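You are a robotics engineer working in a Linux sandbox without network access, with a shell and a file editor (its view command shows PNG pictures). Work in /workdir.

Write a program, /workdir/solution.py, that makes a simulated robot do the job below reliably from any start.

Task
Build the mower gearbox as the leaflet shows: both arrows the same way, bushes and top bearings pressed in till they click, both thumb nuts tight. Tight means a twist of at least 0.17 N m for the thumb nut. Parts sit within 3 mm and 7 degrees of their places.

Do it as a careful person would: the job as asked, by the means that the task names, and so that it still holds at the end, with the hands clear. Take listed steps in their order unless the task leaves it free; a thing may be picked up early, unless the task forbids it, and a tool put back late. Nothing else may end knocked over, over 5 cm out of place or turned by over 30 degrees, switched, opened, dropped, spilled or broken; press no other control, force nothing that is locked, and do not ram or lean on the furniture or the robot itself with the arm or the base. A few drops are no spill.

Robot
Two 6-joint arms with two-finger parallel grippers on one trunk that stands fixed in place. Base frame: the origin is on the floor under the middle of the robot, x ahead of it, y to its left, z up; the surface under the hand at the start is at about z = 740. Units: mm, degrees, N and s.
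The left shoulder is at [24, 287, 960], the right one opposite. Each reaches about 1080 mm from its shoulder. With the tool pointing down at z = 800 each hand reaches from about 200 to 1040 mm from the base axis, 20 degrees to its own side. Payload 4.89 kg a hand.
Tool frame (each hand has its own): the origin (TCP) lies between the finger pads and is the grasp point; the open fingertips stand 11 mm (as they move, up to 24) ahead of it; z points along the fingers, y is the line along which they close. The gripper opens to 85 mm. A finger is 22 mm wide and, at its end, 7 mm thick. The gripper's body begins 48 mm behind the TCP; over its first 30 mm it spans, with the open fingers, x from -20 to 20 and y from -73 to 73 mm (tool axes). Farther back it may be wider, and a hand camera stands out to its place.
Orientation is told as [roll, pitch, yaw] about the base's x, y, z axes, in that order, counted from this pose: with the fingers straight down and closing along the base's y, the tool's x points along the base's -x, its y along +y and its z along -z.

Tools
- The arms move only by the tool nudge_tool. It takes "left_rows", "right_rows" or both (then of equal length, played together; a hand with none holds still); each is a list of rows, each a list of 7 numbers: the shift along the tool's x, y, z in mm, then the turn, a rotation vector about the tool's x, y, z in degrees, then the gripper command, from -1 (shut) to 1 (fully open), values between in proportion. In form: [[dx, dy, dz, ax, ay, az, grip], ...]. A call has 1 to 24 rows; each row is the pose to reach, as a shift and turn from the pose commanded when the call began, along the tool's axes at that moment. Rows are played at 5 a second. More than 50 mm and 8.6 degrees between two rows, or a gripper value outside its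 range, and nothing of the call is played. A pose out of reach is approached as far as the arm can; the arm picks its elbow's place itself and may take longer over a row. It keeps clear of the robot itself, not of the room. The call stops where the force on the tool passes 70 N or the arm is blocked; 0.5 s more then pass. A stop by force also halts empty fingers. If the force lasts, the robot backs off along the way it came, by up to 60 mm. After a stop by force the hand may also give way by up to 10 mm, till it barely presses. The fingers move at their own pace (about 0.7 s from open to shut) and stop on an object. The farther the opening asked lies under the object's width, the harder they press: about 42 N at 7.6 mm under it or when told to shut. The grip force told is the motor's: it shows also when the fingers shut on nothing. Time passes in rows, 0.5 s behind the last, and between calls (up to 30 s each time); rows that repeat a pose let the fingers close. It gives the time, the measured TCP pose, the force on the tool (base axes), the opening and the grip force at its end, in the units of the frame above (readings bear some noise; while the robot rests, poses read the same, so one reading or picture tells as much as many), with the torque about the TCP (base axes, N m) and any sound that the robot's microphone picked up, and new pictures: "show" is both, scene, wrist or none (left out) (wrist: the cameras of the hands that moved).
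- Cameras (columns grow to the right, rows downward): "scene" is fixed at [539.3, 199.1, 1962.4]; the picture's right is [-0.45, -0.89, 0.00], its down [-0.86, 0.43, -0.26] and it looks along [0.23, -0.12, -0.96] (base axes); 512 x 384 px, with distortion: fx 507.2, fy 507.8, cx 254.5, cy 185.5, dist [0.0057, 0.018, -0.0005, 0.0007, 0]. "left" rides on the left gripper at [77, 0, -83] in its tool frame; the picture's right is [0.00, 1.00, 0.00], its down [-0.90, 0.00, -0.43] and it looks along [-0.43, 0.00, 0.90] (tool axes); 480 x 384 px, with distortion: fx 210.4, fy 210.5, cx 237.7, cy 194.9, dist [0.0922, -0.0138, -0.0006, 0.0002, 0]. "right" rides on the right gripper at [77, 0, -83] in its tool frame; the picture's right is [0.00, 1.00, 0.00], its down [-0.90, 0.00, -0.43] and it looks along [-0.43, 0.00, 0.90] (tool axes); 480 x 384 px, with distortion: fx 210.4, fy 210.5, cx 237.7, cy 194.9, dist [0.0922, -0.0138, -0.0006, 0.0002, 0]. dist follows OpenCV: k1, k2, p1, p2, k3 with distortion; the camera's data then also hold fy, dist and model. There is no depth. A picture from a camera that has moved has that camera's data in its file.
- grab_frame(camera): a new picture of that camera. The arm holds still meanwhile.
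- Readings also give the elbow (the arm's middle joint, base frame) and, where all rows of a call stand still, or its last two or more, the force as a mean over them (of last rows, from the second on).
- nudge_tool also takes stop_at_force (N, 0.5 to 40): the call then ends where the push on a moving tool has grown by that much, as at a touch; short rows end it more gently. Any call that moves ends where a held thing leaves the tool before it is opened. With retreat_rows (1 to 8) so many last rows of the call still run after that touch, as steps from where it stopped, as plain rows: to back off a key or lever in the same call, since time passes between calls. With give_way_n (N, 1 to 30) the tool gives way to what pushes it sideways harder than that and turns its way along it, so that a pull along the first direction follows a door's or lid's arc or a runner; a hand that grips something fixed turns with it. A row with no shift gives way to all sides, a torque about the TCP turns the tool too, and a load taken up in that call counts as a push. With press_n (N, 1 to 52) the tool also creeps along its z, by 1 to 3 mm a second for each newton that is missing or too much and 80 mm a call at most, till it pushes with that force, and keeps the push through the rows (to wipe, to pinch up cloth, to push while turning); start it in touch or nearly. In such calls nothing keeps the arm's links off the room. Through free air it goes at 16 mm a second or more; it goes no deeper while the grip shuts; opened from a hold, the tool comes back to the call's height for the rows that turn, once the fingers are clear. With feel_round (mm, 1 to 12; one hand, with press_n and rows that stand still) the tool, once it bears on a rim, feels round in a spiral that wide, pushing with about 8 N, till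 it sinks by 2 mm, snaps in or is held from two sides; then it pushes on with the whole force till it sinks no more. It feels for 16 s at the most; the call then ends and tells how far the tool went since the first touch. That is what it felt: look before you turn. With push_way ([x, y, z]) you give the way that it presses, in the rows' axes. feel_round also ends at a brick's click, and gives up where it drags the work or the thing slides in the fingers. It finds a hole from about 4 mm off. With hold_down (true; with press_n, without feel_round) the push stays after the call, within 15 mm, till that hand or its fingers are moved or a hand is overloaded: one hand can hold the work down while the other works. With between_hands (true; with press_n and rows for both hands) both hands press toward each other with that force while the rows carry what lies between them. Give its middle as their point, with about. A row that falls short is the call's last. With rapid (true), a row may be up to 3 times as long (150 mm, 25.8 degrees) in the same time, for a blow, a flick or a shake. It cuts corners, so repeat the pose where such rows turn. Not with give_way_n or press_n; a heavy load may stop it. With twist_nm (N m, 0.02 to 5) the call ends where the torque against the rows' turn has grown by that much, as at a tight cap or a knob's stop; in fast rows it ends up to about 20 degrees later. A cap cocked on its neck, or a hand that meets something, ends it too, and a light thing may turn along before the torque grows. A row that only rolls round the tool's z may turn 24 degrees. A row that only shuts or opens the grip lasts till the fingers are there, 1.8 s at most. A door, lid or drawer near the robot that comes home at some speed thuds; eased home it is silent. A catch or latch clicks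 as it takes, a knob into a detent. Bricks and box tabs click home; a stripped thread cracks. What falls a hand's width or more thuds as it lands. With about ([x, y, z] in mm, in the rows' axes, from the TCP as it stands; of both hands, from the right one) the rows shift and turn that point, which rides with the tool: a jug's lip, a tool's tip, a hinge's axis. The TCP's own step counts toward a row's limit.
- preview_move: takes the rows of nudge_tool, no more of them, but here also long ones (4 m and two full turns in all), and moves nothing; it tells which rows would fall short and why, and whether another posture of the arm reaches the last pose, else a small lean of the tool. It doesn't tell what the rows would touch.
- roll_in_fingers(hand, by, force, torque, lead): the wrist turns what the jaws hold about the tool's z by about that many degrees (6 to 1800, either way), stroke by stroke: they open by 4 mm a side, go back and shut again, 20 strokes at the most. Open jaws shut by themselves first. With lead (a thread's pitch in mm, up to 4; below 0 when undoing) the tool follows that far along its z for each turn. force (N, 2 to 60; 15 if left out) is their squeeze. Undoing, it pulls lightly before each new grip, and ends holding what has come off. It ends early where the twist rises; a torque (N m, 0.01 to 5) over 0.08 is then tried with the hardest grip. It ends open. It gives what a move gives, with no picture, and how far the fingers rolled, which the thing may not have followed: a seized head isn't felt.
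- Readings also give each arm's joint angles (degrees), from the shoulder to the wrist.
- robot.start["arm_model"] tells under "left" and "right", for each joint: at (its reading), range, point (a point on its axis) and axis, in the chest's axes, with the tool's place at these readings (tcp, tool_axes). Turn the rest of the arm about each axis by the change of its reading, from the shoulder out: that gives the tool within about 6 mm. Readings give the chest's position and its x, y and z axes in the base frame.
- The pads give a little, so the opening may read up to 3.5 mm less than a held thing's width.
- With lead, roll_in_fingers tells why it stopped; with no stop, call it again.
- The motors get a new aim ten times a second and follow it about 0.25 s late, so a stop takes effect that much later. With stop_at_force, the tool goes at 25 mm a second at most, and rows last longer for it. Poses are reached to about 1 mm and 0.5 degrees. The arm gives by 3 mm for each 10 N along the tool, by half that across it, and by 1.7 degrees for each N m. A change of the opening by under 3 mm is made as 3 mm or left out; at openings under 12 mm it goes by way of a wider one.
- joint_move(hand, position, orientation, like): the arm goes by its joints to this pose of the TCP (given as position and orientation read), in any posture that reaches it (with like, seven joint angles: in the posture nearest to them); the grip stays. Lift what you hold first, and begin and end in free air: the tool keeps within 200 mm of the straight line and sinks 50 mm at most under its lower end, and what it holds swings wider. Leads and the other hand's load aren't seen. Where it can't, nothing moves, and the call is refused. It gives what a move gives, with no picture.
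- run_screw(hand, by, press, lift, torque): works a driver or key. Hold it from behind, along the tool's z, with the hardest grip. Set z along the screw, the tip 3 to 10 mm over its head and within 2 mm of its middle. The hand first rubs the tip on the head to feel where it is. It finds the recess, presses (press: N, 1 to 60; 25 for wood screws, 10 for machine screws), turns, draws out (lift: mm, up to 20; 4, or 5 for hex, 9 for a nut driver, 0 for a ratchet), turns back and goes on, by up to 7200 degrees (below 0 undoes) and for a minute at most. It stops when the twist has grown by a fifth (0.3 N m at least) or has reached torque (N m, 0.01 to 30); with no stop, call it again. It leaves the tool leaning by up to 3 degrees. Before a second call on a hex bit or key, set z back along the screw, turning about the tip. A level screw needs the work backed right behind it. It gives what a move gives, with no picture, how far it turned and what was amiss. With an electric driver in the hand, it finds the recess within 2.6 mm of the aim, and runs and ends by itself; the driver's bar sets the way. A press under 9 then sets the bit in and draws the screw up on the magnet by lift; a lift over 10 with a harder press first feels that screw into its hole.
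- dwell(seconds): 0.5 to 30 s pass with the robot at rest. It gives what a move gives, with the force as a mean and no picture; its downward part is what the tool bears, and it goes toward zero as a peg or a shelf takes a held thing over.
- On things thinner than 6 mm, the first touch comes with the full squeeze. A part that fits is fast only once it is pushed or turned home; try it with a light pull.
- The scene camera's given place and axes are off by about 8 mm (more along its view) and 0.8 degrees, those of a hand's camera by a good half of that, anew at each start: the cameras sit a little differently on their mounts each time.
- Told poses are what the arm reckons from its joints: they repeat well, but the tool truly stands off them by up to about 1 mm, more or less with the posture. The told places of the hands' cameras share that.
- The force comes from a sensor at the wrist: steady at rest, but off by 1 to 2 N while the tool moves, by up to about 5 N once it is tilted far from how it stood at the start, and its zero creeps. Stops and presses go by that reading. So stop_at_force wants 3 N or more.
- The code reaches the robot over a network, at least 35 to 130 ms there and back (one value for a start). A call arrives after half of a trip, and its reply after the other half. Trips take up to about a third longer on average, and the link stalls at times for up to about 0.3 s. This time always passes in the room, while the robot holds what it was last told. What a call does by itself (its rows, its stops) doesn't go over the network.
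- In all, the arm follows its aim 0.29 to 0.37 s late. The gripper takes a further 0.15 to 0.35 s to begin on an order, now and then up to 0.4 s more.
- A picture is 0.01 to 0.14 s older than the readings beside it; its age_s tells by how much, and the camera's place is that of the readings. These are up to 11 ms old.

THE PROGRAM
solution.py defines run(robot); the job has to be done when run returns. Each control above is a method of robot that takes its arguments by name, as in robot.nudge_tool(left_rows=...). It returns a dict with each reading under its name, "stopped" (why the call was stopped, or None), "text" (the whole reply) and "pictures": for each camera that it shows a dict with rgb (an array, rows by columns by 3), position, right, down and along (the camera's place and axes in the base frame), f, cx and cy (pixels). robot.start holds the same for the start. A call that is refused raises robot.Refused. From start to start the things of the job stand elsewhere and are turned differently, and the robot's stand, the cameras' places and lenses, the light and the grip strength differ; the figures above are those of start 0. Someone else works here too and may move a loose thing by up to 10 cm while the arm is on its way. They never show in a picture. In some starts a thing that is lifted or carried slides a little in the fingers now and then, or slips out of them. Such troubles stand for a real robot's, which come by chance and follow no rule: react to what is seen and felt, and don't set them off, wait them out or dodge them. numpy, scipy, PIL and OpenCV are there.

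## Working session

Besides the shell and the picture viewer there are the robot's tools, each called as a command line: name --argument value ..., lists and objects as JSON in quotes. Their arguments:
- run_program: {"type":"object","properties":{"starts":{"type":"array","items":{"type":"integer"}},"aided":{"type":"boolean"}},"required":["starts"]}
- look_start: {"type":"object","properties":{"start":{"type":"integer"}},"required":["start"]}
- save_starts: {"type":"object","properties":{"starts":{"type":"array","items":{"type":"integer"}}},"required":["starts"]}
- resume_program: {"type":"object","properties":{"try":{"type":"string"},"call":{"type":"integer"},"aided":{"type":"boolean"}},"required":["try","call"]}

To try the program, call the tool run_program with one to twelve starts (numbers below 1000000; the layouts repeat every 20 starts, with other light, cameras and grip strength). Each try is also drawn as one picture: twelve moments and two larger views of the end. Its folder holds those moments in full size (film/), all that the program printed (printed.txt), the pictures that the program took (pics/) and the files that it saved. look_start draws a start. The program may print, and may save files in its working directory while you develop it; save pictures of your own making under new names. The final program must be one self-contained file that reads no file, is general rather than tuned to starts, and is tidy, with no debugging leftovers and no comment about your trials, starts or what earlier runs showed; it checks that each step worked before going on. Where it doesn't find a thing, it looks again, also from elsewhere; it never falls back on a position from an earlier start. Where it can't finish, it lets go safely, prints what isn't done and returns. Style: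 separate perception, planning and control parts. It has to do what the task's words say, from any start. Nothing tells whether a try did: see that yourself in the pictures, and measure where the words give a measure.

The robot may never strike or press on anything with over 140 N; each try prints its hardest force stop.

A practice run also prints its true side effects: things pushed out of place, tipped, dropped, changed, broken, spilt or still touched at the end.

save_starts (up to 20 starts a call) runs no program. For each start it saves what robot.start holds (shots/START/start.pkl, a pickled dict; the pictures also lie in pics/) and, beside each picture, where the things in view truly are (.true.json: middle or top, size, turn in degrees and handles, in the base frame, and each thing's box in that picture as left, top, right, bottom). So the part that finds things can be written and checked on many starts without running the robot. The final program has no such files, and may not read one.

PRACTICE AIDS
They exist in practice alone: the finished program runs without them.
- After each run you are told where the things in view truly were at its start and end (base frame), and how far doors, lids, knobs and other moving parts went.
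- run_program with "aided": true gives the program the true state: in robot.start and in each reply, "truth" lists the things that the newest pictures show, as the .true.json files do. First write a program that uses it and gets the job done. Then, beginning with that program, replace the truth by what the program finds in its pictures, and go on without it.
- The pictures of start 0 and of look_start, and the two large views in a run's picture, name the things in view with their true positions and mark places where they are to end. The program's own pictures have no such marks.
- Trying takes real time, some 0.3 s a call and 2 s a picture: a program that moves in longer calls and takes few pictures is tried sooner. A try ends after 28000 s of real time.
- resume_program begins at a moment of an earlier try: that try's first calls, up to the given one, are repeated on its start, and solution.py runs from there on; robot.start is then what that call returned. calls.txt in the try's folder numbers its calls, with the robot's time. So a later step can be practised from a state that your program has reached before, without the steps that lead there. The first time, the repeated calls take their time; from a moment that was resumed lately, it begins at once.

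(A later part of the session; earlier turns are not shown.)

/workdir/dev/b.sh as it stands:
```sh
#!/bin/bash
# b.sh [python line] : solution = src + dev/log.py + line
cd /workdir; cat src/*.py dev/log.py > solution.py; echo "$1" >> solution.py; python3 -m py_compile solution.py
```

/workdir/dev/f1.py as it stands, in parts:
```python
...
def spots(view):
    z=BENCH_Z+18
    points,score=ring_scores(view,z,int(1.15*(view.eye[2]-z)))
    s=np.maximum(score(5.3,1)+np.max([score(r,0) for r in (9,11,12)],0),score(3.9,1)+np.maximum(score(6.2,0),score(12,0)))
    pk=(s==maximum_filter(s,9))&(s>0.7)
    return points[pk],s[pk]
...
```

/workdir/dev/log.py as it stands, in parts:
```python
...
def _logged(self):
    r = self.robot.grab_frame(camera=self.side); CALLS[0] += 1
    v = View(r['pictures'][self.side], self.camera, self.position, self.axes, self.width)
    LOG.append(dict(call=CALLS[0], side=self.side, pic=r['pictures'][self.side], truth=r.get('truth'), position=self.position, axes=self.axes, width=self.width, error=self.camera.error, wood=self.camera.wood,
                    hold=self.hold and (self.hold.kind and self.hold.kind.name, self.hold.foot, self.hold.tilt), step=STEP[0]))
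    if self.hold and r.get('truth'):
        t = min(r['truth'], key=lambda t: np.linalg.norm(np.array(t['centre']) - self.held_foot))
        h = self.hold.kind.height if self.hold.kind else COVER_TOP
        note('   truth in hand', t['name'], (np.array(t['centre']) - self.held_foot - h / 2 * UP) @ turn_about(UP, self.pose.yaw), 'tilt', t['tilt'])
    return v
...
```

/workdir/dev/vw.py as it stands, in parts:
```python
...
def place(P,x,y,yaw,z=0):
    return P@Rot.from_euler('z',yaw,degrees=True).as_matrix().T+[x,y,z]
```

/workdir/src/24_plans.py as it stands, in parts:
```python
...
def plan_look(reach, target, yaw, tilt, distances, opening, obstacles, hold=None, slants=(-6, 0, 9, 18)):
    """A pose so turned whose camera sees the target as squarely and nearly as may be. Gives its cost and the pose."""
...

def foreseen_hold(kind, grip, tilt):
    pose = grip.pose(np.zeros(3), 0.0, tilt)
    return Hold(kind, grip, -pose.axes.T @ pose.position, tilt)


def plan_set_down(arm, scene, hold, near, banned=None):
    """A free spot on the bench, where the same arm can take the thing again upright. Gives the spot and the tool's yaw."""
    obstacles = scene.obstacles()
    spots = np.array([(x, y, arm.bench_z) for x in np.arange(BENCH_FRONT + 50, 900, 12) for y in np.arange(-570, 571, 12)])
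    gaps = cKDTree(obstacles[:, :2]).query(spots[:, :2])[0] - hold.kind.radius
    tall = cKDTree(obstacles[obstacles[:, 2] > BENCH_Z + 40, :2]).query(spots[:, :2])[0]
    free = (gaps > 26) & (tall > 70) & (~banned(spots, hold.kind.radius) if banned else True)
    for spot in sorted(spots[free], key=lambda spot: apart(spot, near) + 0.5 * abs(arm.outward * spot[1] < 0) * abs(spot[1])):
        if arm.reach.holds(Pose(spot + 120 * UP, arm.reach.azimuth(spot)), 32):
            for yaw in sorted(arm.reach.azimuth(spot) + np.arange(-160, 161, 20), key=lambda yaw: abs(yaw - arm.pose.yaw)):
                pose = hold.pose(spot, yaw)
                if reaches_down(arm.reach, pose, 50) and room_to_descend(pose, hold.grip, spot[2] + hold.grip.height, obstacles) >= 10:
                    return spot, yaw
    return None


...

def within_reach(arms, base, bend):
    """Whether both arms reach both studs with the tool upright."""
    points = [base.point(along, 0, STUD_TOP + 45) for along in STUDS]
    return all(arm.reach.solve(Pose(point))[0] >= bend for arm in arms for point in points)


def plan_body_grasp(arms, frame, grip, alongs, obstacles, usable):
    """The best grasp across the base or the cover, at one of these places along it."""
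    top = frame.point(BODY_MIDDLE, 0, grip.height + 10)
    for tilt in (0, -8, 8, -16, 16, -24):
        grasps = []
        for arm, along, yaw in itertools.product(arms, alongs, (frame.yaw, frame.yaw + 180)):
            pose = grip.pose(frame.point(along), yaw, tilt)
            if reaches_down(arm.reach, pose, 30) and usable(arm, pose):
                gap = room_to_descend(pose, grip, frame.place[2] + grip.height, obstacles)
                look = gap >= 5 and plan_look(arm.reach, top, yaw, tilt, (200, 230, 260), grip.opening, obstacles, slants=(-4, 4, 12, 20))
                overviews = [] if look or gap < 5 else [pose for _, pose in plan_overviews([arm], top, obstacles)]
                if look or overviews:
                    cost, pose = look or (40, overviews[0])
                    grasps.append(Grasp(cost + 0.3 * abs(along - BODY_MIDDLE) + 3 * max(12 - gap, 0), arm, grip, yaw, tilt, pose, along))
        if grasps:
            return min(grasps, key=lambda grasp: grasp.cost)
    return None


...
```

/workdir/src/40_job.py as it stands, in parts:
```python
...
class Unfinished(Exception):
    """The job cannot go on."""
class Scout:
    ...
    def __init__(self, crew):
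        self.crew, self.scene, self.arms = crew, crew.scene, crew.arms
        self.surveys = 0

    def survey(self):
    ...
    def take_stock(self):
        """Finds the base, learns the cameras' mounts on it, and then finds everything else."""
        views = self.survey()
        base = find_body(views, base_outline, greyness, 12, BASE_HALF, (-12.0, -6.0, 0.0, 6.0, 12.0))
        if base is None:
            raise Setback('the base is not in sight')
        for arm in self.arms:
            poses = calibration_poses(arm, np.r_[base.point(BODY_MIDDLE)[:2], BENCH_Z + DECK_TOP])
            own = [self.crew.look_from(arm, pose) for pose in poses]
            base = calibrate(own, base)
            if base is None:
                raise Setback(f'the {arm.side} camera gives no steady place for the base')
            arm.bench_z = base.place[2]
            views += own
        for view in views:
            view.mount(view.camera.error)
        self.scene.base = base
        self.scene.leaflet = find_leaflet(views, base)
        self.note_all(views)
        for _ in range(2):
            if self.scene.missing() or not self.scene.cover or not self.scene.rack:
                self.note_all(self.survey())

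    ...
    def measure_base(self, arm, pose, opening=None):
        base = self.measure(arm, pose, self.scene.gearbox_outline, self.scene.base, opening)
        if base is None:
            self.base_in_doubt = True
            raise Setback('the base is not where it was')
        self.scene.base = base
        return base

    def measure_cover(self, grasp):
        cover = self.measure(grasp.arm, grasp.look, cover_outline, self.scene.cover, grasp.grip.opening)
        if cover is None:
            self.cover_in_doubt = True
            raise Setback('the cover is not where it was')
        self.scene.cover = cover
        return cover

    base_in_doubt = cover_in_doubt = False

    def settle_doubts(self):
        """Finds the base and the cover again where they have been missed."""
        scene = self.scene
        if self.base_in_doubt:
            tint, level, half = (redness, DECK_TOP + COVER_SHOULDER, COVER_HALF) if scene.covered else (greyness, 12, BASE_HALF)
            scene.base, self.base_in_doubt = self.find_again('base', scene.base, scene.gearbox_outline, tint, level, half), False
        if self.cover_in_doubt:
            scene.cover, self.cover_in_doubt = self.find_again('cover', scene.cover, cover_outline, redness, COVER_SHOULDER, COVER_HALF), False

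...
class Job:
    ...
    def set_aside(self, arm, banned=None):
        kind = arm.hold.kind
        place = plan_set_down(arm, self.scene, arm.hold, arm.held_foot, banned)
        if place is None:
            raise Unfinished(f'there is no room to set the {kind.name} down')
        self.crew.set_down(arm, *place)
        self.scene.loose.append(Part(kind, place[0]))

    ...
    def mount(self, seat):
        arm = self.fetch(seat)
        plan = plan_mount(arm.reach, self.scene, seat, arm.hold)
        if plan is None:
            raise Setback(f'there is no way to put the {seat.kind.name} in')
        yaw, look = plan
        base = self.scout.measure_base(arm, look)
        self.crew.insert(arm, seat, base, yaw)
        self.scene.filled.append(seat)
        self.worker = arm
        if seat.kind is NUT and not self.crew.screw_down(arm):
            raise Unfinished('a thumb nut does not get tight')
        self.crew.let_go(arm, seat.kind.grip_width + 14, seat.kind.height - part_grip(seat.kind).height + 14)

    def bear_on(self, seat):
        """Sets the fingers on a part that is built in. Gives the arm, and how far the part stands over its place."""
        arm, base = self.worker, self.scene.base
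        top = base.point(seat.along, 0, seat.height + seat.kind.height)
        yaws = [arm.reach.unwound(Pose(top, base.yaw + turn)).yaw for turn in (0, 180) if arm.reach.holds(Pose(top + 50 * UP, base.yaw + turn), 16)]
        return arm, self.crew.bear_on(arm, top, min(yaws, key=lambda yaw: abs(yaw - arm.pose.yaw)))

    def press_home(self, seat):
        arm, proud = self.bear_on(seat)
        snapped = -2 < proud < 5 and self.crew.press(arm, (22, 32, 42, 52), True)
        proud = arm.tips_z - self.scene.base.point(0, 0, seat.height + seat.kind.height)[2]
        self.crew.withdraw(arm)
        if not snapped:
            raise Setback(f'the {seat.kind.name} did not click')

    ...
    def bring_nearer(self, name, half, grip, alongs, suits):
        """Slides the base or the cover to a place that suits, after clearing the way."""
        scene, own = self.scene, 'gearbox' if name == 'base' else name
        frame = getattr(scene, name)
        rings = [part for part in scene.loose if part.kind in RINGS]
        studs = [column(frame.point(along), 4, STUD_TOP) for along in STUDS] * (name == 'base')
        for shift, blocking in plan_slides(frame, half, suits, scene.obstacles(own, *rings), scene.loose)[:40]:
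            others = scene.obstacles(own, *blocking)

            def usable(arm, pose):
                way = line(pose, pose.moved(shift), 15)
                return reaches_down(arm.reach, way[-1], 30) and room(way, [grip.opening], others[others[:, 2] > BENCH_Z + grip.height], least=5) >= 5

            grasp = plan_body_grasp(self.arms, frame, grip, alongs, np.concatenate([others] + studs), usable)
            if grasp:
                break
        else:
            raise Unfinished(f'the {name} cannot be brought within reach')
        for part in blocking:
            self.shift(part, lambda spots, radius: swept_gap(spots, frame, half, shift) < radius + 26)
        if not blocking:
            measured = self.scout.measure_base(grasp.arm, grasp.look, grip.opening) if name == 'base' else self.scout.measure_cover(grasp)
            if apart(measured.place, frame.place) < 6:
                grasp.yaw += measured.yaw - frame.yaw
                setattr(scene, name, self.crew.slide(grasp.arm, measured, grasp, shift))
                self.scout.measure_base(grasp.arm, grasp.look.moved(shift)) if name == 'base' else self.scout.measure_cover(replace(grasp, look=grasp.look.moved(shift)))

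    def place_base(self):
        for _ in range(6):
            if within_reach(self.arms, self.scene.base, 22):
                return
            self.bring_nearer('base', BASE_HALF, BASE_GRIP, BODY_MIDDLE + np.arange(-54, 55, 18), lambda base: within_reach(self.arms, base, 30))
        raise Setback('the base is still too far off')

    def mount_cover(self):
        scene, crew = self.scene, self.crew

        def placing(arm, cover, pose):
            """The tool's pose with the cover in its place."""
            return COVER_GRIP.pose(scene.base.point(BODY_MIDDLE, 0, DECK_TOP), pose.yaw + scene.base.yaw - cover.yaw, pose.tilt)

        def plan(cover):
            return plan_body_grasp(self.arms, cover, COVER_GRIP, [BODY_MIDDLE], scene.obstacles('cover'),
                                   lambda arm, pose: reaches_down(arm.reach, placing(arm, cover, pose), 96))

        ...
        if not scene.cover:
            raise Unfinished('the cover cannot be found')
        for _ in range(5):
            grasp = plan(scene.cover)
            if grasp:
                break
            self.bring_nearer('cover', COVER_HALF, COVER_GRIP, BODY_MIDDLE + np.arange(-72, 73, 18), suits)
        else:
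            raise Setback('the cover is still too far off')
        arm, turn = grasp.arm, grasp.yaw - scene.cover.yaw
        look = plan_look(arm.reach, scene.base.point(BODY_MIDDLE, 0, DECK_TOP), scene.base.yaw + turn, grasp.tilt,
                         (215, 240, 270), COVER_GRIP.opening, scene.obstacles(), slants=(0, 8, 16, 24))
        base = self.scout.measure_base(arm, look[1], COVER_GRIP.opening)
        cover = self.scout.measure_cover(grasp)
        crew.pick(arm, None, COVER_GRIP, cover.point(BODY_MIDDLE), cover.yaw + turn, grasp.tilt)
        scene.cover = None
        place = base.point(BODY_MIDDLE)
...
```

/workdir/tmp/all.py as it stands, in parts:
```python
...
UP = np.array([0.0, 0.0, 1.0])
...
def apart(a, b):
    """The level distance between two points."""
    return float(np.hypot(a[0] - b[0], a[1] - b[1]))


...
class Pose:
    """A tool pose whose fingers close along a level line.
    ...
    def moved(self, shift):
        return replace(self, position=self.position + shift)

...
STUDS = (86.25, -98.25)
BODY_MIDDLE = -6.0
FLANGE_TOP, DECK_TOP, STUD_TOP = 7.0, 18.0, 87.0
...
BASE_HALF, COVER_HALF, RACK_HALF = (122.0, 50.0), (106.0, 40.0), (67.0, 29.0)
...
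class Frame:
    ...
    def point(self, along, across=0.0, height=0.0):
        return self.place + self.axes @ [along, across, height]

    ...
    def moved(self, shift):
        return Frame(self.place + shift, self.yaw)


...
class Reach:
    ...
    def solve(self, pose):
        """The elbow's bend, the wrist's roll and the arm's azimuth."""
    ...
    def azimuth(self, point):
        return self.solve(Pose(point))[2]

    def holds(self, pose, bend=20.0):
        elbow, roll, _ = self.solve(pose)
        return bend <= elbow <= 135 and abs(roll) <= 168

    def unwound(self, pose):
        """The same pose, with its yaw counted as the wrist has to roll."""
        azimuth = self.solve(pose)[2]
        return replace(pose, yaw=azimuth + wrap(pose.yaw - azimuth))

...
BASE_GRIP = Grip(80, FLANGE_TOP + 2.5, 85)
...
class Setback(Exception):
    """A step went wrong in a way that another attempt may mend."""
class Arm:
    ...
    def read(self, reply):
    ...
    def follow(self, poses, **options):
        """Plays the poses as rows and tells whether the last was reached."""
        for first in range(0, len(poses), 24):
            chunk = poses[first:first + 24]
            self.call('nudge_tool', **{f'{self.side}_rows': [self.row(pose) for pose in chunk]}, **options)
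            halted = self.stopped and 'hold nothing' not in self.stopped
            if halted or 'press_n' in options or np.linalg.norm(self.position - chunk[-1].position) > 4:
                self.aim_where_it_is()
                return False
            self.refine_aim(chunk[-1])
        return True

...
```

```bash
cd /workdir; (timeout 560 python3 dev/mock.py 1 2 3 4 5 6 7 8 9 10 > tmp/o1 2>&1 & timeout 560 python3 dev/mock.py 11 12 13 14 15 16 17 18 19 > tmp/o2 2>&1; wait); cat tmp/o1 tmp/o2 | cut -c1-260 | uniq
```

```text
== 1 The gearbox is built.
   r80[-40  50] r22 l22 l22/-10 l12 r12/-28* r12 l10/-19 l10/-28 l10/-36 l18 l22 l22 l22 r42 r24 r24 r25 r25 r25 r22 clock 924 cpu 15
== 2 The gearbox is built.
   r12* r24* r25* r80[-180  -50] l22 l22 l22 l12 l12 l10 l10 l10 l18 l22 l22/-28* l22 l22 r42 r24 r24 r25 r25 r25 r22 clock 971 cpu 15
== 3 The gearbox is built.
   r22* r12* r22* r25* l80[-70  20] l22 l22 l22/-19 l12 l12 l10 l10/-10 l10/-10 l18 l22 l22 l22 r42 r24 r24 r25 r25 r25 r22 clock 957 cpu 16
== 4 The gearbox is built.
   l22* r80[-140  -70] r22 l22 l22/-10 l12 l12 l10 l10 l10 l18 l22 l22 l22 r42 r24/-19* r24 r24/-10* r24 r25 r25 r25 r22 clock 951 cpu 13
== 5 The gearbox is built.
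   l80[-70  10] l22 l22 l22 r12 r12 l10 l10 l10/-10 l18/-28* l18 l22/-10 l22 l22/-19 r42 r24 r24 r25 r25 l25 r22 clock 937 cpu 11
== 6 The gearbox is built.
   l80[-60  80] l22 l22 r22/-19 l12 r12/-19* r12 l10/-10 l10/-10 l10/-10 l18 l22 l22 l22 r42 r24 r24 r25 r25 l25/-10 l22 clock 937 cpu 12
== 7 The gearbox is built.
   l80[-20   0] l22 l22 l22/-10 l12 l12 l10 l10 l10 l18 l22 l22 l22 r42/-16 r24 l24 r25 r25 r25 r22 clock 898 cpu 10
== 8 The gearbox is built.
   l25* l25* l80[-50 -30] l22 l22 l22/-28* l22 l12 l12 l10 l10 l10 l18/-10 l22 l22 l22 r42 r24 r24 r25 r25 r25 r22 clock 940 cpu 13
== 9 Stopped at bringing the base within reach, because the base cannot be brought within reach. Not done: bringing the base within reach; putting in a bush; pressing in a bush; putting in a bush; pressing in a bush; putting in a bush; pressing in a bush; putt
    clock 5 cpu 0
== 10 Stopped at putting on the cover, because the cover cannot be brought within reach. Not done: putting on the cover; putting in a thumb nut; putting in a thumb nut; putting in a top bearing; pressing in a top bearing; putting in a top bearing; pressing in 
   r12* r22* l80[-80 -40] l22 l22 l22 l12 r12/-10 l10 l10 l10 l18 l22/-10 l22 l22 clock 422 cpu 12
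== 11 The gearbox is built.
   l22 l22 r22/-10 r12 l12 l10 l10 l10 l18 l22 l22 l22 r42 r24 r24/-28* r24 r25 r25 r25/-10 r22 clock 899 cpu 12
== 12 The gearbox is built.
   l22* l24* l80/-8[-150   90] l22 l22 l22 l12 l12 l10 l10 l10/-10 l18 l22 l22 l22 r42 r24 l24 l25 r25 l25/-10 r22 clock 942 cpu 10
== 13 The gearbox is built.
   l22* l80[-30  30] l22 l22 l22/-28* l22 l12 r12/-28* r12 l10 l10 l10 l18 l22 l22 l22 r42 r24 l24/-10* l24 l25 l25 r25 r22 clock 976 cpu 12
== 14 The gearbox is built.
   r22* r25* l80[-100  -30] l22 l22 l22/-28* l22 l12 l12 l10 l10 l10 l18 l22 l22 l22 r42 r24 r24 r25 r25 r25/-10 r22 clock 958 cpu 13
== 15 The gearbox is built.
   l22* l22* r80[-80  60] l22 l22 l22/-10 l12 r12/-10 l10 l10 l10/-10 l18 l22 l22 l22 r42 r24 r24 r25 l25 r25/-19 r22 clock 954 cpu 12
== 16 The gearbox is built.
   l22* l22* r80[-120   90] l22 l22 l22 l12 l12/-10 l10 l10 l10/-10 l18 l22 l22 l22 r42 r24 r24/-10* r24 r25 r25 r25/-28* r25 r22 clock 962 cpu 11
== 17 The gearbox is built.
   r24* r25* l80[-10 -30] l22 r22 r22/-10 r12 l12 l10 l10 l10 l18 l22/-28* l22 l22 l22 r42 r24 r24 r25 r25 r25 r22 clock 957 cpu 13
== 18 The gearbox is built.
   l18* l25* l25* l80[-50 -50] l22 l22 l22/-19 l12 l12/-10 l10 l10 l10 l18 l22 l22 l22/-19 r42 r24 r24/-19* r24 r25 r25 r25 r22 clock 964 cpu 15
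== 19 The gearbox is built.
   r80[-120   10] l22 l22 l22 l12 l12 l10 l10 l10 l18/-10 l22 l22 l22 r42/-16 r24 r24/-10* r24 r25 r25 r25 r22 clock 917 cpu 10
```

```bash
cd /workdir; python3 - <<'E'
s=open('/workdir/src/24_plans.py').read()
s=s.replace('''def within_reach(arms, base, bend):
    """Whether both arms reach both studs with the tool upright."""
    points = [base.point(along, 0, STUD_TOP + 45) for along in STUDS]
    return all(arm.reach.solve(Pose(point))[0] >= bend for arm in arms for point in points)
''','''def builders(arms, base, bend):
    """The arms that reach both studs with the tool upright."""
    poses = [Pose(base.point(along, 0, STUD_TOP + 45)) for along in STUDS]
    return [arm for arm in arms if all(arm.reach.solve(pose)[0] >= bend for pose in poses)]
''')
s=s.replace('''def plan_body_grasp(arms, frame, grip, alongs, obstacles, usable):''','''def plan_body_grasp(arms, frame, grip, alongs, steepest, obstacles, usable):''')
s=s.replace("    for tilt in (0, -8, 8, -16, 16, -24):\n","    for tilt in (tilt for tilt in (0, -8, 8, -16, 16, -24, -32, -40) if abs(tilt) <= steepest):\n")
s=s.replace('''def plan_set_down(arm, scene, hold, near, banned=None):
    """A free spot on the bench, where the same arm can take the thing again upright. Gives the spot and the tool's yaw."""
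    obstacles = scene.obstacles()
''','''def plan_set_down(arm, scene, takers, banned=None):
    """A free spot for the part in the hand, where one of the takers reaches it upright. Gives the spot and the tool's yaw."""
    obstacles, hold, near = scene.obstacles(), arm.hold, arm.held_foot
''')
s=s.replace('''    for spot in sorted(spots[free], key=lambda spot: apart(spot, near) + 0.5 * abs(arm.outward * spot[1] < 0) * abs(spot[1])):
        if arm.reach.holds(Pose(spot + 120 * UP, arm.reach.azimuth(spot)), 32):''','''    for spot in sorted(spots[free], key=lambda spot: apart(spot, near)):
        if any(taker.reach.solve(Pose(spot + 120 * UP))[0] >= 32 for taker in takers):''')
open('/workdir/src/24_plans.py','w').write(s)
s=open('/workdir/src/40_job.py').read()
s=s.replace('''        place = plan_set_down(arm, self.scene, arm.hold, arm.held_foot, banned)
''','''        place = plan_set_down(arm, self.scene, self.arms if banned else builders(self.arms, self.scene.base, 20), banned)
''')
s=s.replace('''        """Slides the base or the cover to a place that suits, after clearing the way."""''','''        """Slides the base or the cover to a place that suits, or clears the way for that. Tells whether there is such a place."""''')
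s=s.replace("grip, alongs, np.concatenate([others] + studs), usable)","grip, alongs, 40, np.concatenate([others] + studs), usable)")
s=s.replace('''            raise Unfinished(f'the {name} cannot be brought within reach')
''','''            return False
''')
s=s.replace('''look=grasp.look.moved(shift)))

''','''look=grasp.look.moved(shift)))
        return True

''')
a=s.index("    def place_base(self):"); b=s.index("    def mount_cover")
s=s[:a]+'''    def place_base(self):
        """Brings the base where both arms can work on it upright, or else one of them."""
        for wanted, _ in itertools.product((2, 1), range(6)):
            if len(builders(self.arms, self.scene.base, 22)) >= wanted:
                return
            self.bring_nearer('base', BASE_HALF, BASE_GRIP, BODY_MIDDLE + np.arange(-54, 55, 18), lambda base: len(builders(self.arms, base, 30)) >= wanted)
        raise Unfinished('the base cannot be brought within reach')

'''+s[b:]
s=s.replace("COVER_GRIP, [BODY_MIDDLE], scene.obstacles('cover'),","COVER_GRIP, [BODY_MIDDLE], 16, scene.obstacles('cover'),")
s=s.replace("            raise Setback('the cover is still too far off')","            raise Unfinished('the cover cannot be brought within reach')")
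a=s.index("    def bear_on(self, seat):"); b=s.index("    def press_home")
s=s[:a]+'''    def bear_on(self, seat):
        """Sets the fingers on a part that is built in. Gives the arm, and how far the part stands over its place."""
        arm, yaw, look = plan_press(sorted(self.arms, key=lambda arm: arm.parked), self.scene, seat)
        if arm is not self.scout.measured_by:
            self.scout.measure_base(arm, look, 32)
        return arm, self.crew.bear_on(arm, self.scene.base.point(seat.along, 0, seat.height + seat.kind.height), yaw)

'''+s[b:]
s=s.replace("        self.worker = arm\n","")
s=s.replace("        self.scene.base = base\n        return base","        self.scene.base, self.measured_by = base, arm\n        return base")
s=s.replace("    base_in_doubt = cover_in_doubt = False\n\n","").replace("        self.surveys = 0\n","        self.surveys, self.measured_by = 0, None\n        self.base_in_doubt = self.cover_in_doubt = False\n")
open('/workdir/src/40_job.py','w').write(s)
s=open('/workdir/src/24_plans.py').read()
s=s.replace('''def foreseen_hold(''','''def plan_press(arms, scene, seat):
    """The first of the arms that can press on a part upright, its yaw, and a pose from which to measure the gearbox."""
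    base, obstacles = scene.base, scene.obstacles()
    over = base.point(seat.along, 0, seat.height + seat.kind.height + 60)
    for arm in arms:
        poses = [arm.reach.unwound(Pose(over, base.yaw + turn)) for turn in (0, 180)]
        for pose in sorted(poses, key=lambda pose: abs(pose.yaw - arm.pose.yaw)):
            if arm.reach.holds(pose, 18):
                look = plan_look(arm.reach, base.point(0.6 * seat.along, 0, 30), pose.yaw, 0, (210, 240, 270), 32, obstacles, slants=(0, 8, 16, 24))
                if look:
                    return arm, pose.yaw, look[1]
    return None


def foreseen_hold(''')
open('/workdir/src/24_plans.py','w').write(s)
E
(timeout 560 python3 dev/mock.py 9 29 49 > tmp/o1 2>&1 & timeout 560 python3 dev/mock.py 10 30 50 > tmp/o2 2>&1; wait); cat tmp/o1 tmp/o2 | cut -c1-360 | uniq
```

```text
== 9 The gearbox is built.
   r22 l22/-19 l22/-10 r12 r12/-10 r10/-10 r10/-10 r10/-10 r18 l22/-10 r22 r22 r42/-8 r24 r24 r25 r25 r25/-19 r22 clock 914 cpu 9
== 29 The gearbox is built.
   r22 l22/-19 l22/-10 r12 r12/-10 r10/-10 r10/-10 r10/-10 r18 l22/-10 r22 r22 r42/-8 r24 r24 r25 r25 r25/-19 r22 clock 916 cpu 9
== 49 The gearbox is built.
   r22 l22/-19 l22/-10 r12 r12/-10 r10/-10 r10/-10 r10/-10 r18 l22/-10 r22 r22 r42/-8 r24 r24 r25 r25 r25/-19 r22 clock 914 cpu 9
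== 10 The gearbox is built.
   r12* r22* l80[-80 -40] l22 l22 l22 l12 r12/-10 l10 l10 l10 l18 l22/-10 l22 l22 l42/-32[-80  50] l42 r24 r24 r25 r25 r25 r22 clock 961 cpu 13
== 30 The gearbox is built.
   r12* r22* r25* l80[-80 -40] l22 l22 l22 l12 l12 l10 l10 l10 l18 l22/-10 l22 l22 l42/-32[-80  50] l42 l24 r24 r25 r25 r25 r22 clock 964 cpu 14
== 50 The gearbox is built.
   r12* r22* r12* l80[-80 -40] l22 l22 l22 l12 l12 l10 l10 l10 l18 l22/-10 l22 l22 l42/-32[-80  50] l42 l24 r24 r25 r25 r25/-19 r22 clock 964 cpu 13
```

```bash
cd /workdir; df -h . | tail -1; du -sh runs; ls runs/020_start21/pics | head -4; python3 - <<'E'
s=open('/workdir/dev/log.py').read()
s=s.replace("pic=r['pictures'][self.side], truth","pic={**r['pictures'][self.side], 'rgb': cv2.imencode('.png', np.asarray(r['pictures'][self.side]['rgb']))[1]}, truth")
open('/workdir/dev/log.py','w').write(s)
E
dev/b.sh
```

```text
/dev/vda        252G  2.2G   79G   3% /
758M	runs
000_left.json
000_left.png
000_right.json
000_right.png
```

run_program --starts '[0,1,2,3,4,5,6,7]' --aided true

```text
start 0: the simulator could not run this start; take another

start 1: the simulator could not run this start; take another

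start 2: the program ran to its end; ended at 1412 s after 530 calls; force stops 1, the hardest at 70 N; side effects: none; picture: runs/021_start2/film.png
truly, at the start (base frame, mm): gearbox base middle [932.0, -42.0, 783.0], turned 62.0 degrees; long shaft middle [930.0, 230.0, 793.0], turned -97.0 degrees; short shaft middle [925.0, 190.0, 783.0], turned -97.0 degrees; short shaft middle [920.0, 151.0, 783.0], turned -97.0 degrees; gear spacer middle [860.0, 245.0, 746.0], turned -55.0 degrees; large gear middle [689.0, 237.0, 752.0], turned 73.0 degrees; double gear middle [1046.0, 270.0, 756.0], turned -92.0 degrees; small gear middle [801.0, 184.0, 750.0], turned -154.0 degrees; gearbox cover middle [949.0, -367.0, 768.0], turned -67.0 degrees; hollow dowel middle [637.0, 117.0, 751.0], turned -95.0 degrees; hollow dowel middle [794.0, -22.0, 751.0], turned 149.0 degrees; belt pulley middle [738.0, -460.0, 751.0], turned 23.0 degrees; bronze bush middle [806.0, 262.0, 749.0], turned 129.0 degrees; bronze bush middle [794.0, 400.0, 749.0], turned 129.0 degrees; bronze bush middle [768.0, 326.0, 749.0], turned 63.0 degrees; top bearing middle [783.0, 74.0, 748.0], turned 149.0 degrees
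truly, at the end (base frame, mm): gearbox base middle [788.0, -58.0, 783.0], turned 58.0 degrees; long shaft middle [763.0, -99.0, 794.0], turned -129.0 degrees; short shaft middle [786.0, -63.0, 784.0], turned -74.0 degrees; gear spacer middle [763.0, -99.0, 772.0], turned 97.0 degrees; large gear middle [809.0, -26.0, 778.0], turned -103.0 degrees; double gear middle [786.0, -63.0, 782.0], turned 22.0 degrees; small gear middle [762.0, -99.0, 788.0], turned -149.0 degrees; gearbox cover middle [789.0, -57.0, 786.0], turned 58.0 degrees; hollow dowel middle [740.0, -136.0, 758.0], turned 82.0 degrees; belt pulley middle [763.0, -99.0, 835.0], turned 22.0 degrees; bronze bush middle [762.0, -99.0, 757.0], turned -169.0 degrees; top bearing middle [786.0, -62.0, 815.0], turned -86.0 degrees; top bearing middle [763.0, -99.0, 815.0], turned 91.0 degrees; top bearing middle [808.0, -26.0, 815.0], turned -162.0 degrees; thumb nut middle [837.0, 20.0, 821.0], turned 158.0 degrees; thumb nut middle [740.0, -136.0, 821.0], turned -154.0 degrees
putting in a spacer: the base is not where it was
putting in a thumb nut: a part has slipped out of the fingers
The gearbox is built.
clock 1411.5 cpu 145

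start 3: the simulator could not run this start; take another

start 4: the program ran to its end; ended at 552 s after 301 calls; force stops 0; side effects: none; picture: runs/021_start4/film.png
truly, at the start (base frame, mm): gearbox base middle [898.0, -29.0, 783.0], turned -123.0 degrees; long shaft middle [895.0, 229.0, 793.0], turned -80.0 degrees; short shaft middle [902.0, 190.0, 783.0], turned -80.0 degrees; short shaft middle [909.0, 151.0, 783.0], turned -80.0 degrees; gear spacer middle [739.0, 326.0, 746.0], turned 49.0 degrees; large gear middle [718.0, -8.0, 752.0], turned -106.0 degrees; double gear middle [773.0, 248.0, 756.0], turned -157.0 degrees; small gear middle [817.0, 341.0, 750.0], turned 176.0 degrees; gearbox cover middle [867.0, -327.0, 768.0], turned -1.0 degrees; hollow dowel middle [610.0, 67.0, 751.0], turned 111.0 degrees; hollow dowel middle [933.0, 286.0, 751.0], turned -121.0 degrees; belt pulley middle [719.0, -416.0, 751.0], turned -100.0 degrees; bronze bush middle [991.0, 310.0, 749.0], turned 129.0 degrees; bronze bush middle [741.0, 446.0, 749.0], turned 53.0 degrees; bronze bush middle [665.0, 75.0, 749.0], turned -54.0 degrees; top bearing middle [654.0, -401.0, 748.0], turned 104.0 degrees
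truly, at the end (base frame, mm): gearbox base middle [782.0, -61.0, 783.0], turned -123.0 degrees; long shaft middle [895.0, 229.0, 793.0], turned -80.0 degrees; short shaft middle [902.0, 190.0, 783.0], turned -80.0 degrees; short shaft middle [909.0, 151.0, 783.0], turned -80.0 degrees; gear spacer middle [739.0, 326.0, 746.0], turned 49.0 degrees; large gear middle [693.0, 6.0, 752.0], turned -115.0 degrees; double gear middle [773.0, 248.0, 756.0], turned -157.0 degrees; small gear middle [817.0, 341.0, 750.0], turned 176.0 degrees; gearbox cover middle [867.0, -327.0, 768.0], turned -1.0 degrees; hollow dowel middle [610.0, 67.0, 751.0], turned 111.0 degrees; hollow dowel middle [933.0, 286.0, 751.0], turned -121.0 degrees; belt pulley middle [719.0, -416.0, 751.0], turned -100.0 degrees; bronze bush middle [785.0, -56.0, 757.0], turned 155.0 degrees; bronze bush middle [809.0, -20.0, 757.0], turned -68.0 degrees; bronze bush middle [697.0, 58.0, 749.0], turned 168.0 degrees; top bearing middle [654.0, -401.0, 748.0], turned 104.0 degrees
putting in a bush: a part has slipped out of the fingers
putting in a bush: the fingers did not find what they were to take
putting in a bush: the fingers did not find what they were to take
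putting in a bush: the fingers did not find what they were to take
putting in a bush: the fingers did not find what they were to take
putting in a bush: the fingers did not find what they were to take
putting in a bush: the fingers did not find what they were to take
putting in a bush: the fingers did not find what they were to take
putting in a bush: the fingers did not find what they were to take
Stopped at putting in a bush, because it went wrong too often. Not done: putting in a bush; pressing in a bush; putting in a dowel; putting in a dowel; putting in a long shaft; putting in a short shaft; putting in a short shaft; putting in a spacer; putting in a large gear; putting in a double gear; putting in a small gear; checking the large gear; checking the double gear; checking the small gear; putting on the cover; putting in a thumb nut; putting in a thumb nut; putting in a top bearing; pressing in a top bearing; putting in a top bearing; pressing in a top bearing; putting in a top bearing; pressing in a top bearing; putting in a pulley.
clock 551.6 cpu 128

start 5: the program ran to its end; ended at 511 s after 274 calls; force stops 0; side effects: none; picture: runs/021_start5/film.png
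truly, at the start (base frame, mm): gearbox base middle [814.0, -8.0, 783.0], turned 179.0 degrees; long shaft middle [920.0, 190.0, 793.0], turned -90.0 degrees; short shaft middle [920.0, 150.0, 783.0], turned -90.0 degrees; short shaft middle [920.0, 110.0, 783.0], turned -90.0 degrees; gear spacer middle [995.0, 64.0, 746.0], turned -126.0 degrees; large gear middle [973.0, 314.0, 752.0], turned -176.0 degrees; double gear middle [721.0, 319.0, 756.0], turned 128.0 degrees; small gear middle [1007.0, 164.0, 750.0], turned 40.0 degrees; gearbox cover middle [828.0, -316.0, 768.0], turned 92.0 degrees; hollow dowel middle [859.0, -106.0, 751.0], turned -15.0 degrees; hollow dowel middle [907.0, -196.0, 751.0], turned 40.0 degrees; belt pulley middle [746.0, -539.0, 751.0], turned 74.0 degrees; bronze bush middle [677.0, -245.0, 749.0], turned 150.0 degrees; bronze bush middle [894.0, 274.0, 749.0], turned 79.0 degrees; bronze bush middle [744.0, 96.0, 749.0], turned 70.0 degrees; top bearing middle [929.0, -255.0, 748.0], turned -19.0 degrees
truly, at the end (base frame, mm): gearbox base middle [751.0, 3.0, 783.0], turned 179.0 degrees; long shaft middle [920.0, 190.0, 793.0], turned -90.0 degrees; short shaft middle [920.0, 150.0, 783.0], turned -90.0 degrees; short shaft middle [920.0, 110.0, 783.0], turned -90.0 degrees; gear spacer middle [995.0, 64.0, 746.0], turned -126.0 degrees; large gear middle [973.0, 314.0, 752.0], turned -176.0 degrees; double gear middle [721.0, 319.0, 756.0], turned 128.0 degrees; small gear middle [1007.0, 164.0, 750.0], turned 40.0 degrees; gearbox cover middle [828.0, -316.0, 768.0], turned 92.0 degrees; hollow dowel middle [859.0, -106.0, 751.0], turned -15.0 degrees; hollow dowel middle [907.0, -196.0, 751.0], turned 40.0 degrees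; belt pulley middle [746.0, -539.0, 751.0], turned 74.0 degrees; bronze bush middle [757.0, 3.0, 757.0], turned -37.0 degrees; bronze bush middle [895.0, 263.0, 749.0], turned 55.0 degrees; bronze bush middle [800.0, 3.0, 757.0], turned 71.0 degrees; top bearing middle [929.0, -255.0, 748.0], turned -19.0 degrees
putting in a bush: a part has slipped out of the fingers
putting in a bush: the bush is not where it was
putting in a bush: the bush is not where it was
putting in a bush: the bush is not where it was
putting in a bush: the bush is not where it was
putting in a bush: the bush is not where it was
putting in a bush: the bush is not where it was
putting in a bush: the bush is not where it was
Stopped at putting in a bush, because it went wrong too often. Not done: putting in a bush; pressing in a bush; putting in a dowel; putting in a dowel; putting in a long shaft; putting in a short shaft; putting in a short shaft; putting in a spacer; putting in a large gear; putting in a double gear; putting in a small gear; checking the large gear; checking the double gear; checking the small gear; putting on the cover; putting in a thumb nut; putting in a thumb nut; putting in a top bearing; pressing in a top bearing; putting in a top bearing; pressing in a top bearing; putting in a top bearing; pressing in a top bearing; putting in a pulley.
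clock 510.8 cpu 180

start 6: the program ran to its end; ended at 660 s after 342 calls; force stops 0; side effects: none; picture: runs/021_start6/film.png
truly, at the start (base frame, mm): gearbox base middle [838.0, -52.0, 783.0], turned -79.0 degrees; long shaft middle [955.0, 204.0, 793.0], turned -118.0 degrees; short shaft middle [936.0, 169.0, 783.0], turned -118.0 degrees; short shaft middle [918.0, 133.0, 783.0], turned -118.0 degrees; gear spacer middle [866.0, 319.0, 746.0], turned -118.0 degrees; large gear middle [722.0, 378.0, 752.0], turned -86.0 degrees; double gear middle [888.0, 400.0, 756.0], turned -97.0 degrees; small gear middle [639.0, 282.0, 750.0], turned 118.0 degrees; gearbox cover middle [933.0, -335.0, 768.0], turned 115.0 degrees; hollow dowel middle [806.0, 219.0, 751.0], turned -22.0 degrees; hollow dowel middle [976.0, -45.0, 751.0], turned 76.0 degrees; belt pulley middle [692.0, -54.0, 751.0], turned 64.0 degrees; bronze bush middle [733.0, 223.0, 749.0], turned -163.0 degrees; bronze bush middle [983.0, -112.0, 749.0], turned 142.0 degrees; bronze bush middle [621.0, 86.0, 749.0], turned 105.0 degrees; top bearing middle [696.0, -168.0, 748.0], turned -24.0 degrees
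truly, at the end (base frame, mm): gearbox base middle [748.0, -25.0, 783.0], turned -78.0 degrees; long shaft middle [955.0, 204.0, 793.0], turned -118.0 degrees; short shaft middle [936.0, 169.0, 783.0], turned -118.0 degrees; short shaft middle [918.0, 133.0, 783.0], turned -118.0 degrees; gear spacer middle [866.0, 319.0, 746.0], turned -118.0 degrees; large gear middle [722.0, 378.0, 752.0], turned -86.0 degrees; double gear middle [888.0, 400.0, 756.0], turned -97.0 degrees; small gear middle [639.0, 282.0, 750.0], turned 118.0 degrees; gearbox cover middle [933.0, -335.0, 768.0], turned 115.0 degrees; hollow dowel middle [767.0, -115.0, 758.0], turned 123.0 degrees; belt pulley middle [645.0, -55.0, 751.0], turned 55.0 degrees; bronze bush middle [747.0, -19.0, 757.0], turned -160.0 degrees; bronze bush middle [755.0, -61.0, 757.0], turned 9.0 degrees; bronze bush middle [738.0, 23.0, 757.0], turned -76.0 degrees; top bearing middle [696.0, -168.0, 748.0], turned -24.0 degrees; top bearing middle [628.0, 14.0, 748.0], turned -92.0 degrees
putting in a bush: the fingers met something on their way down
putting in a long shaft: the long shaft is not where it was
Stopped at putting in a long shaft, because the long shaft cannot be found. Not done: putting in a long shaft; putting in a short shaft; putting in a short shaft; putting in a spacer; putting in a large gear; putting in a double gear; putting in a small gear; checking the large gear; checking the double gear; checking the small gear; putting on the cover; putting in a thumb nut; putting in a thumb nut; putting in a top bearing; pressing in a top bearing; putting in a top bearing; pressing in a top bearing; putting in a top bearing; pressing in a top bearing; putting in a pulley.
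clock 660.2 cpu 139

start 7: the simulator could not run this start; take another
```

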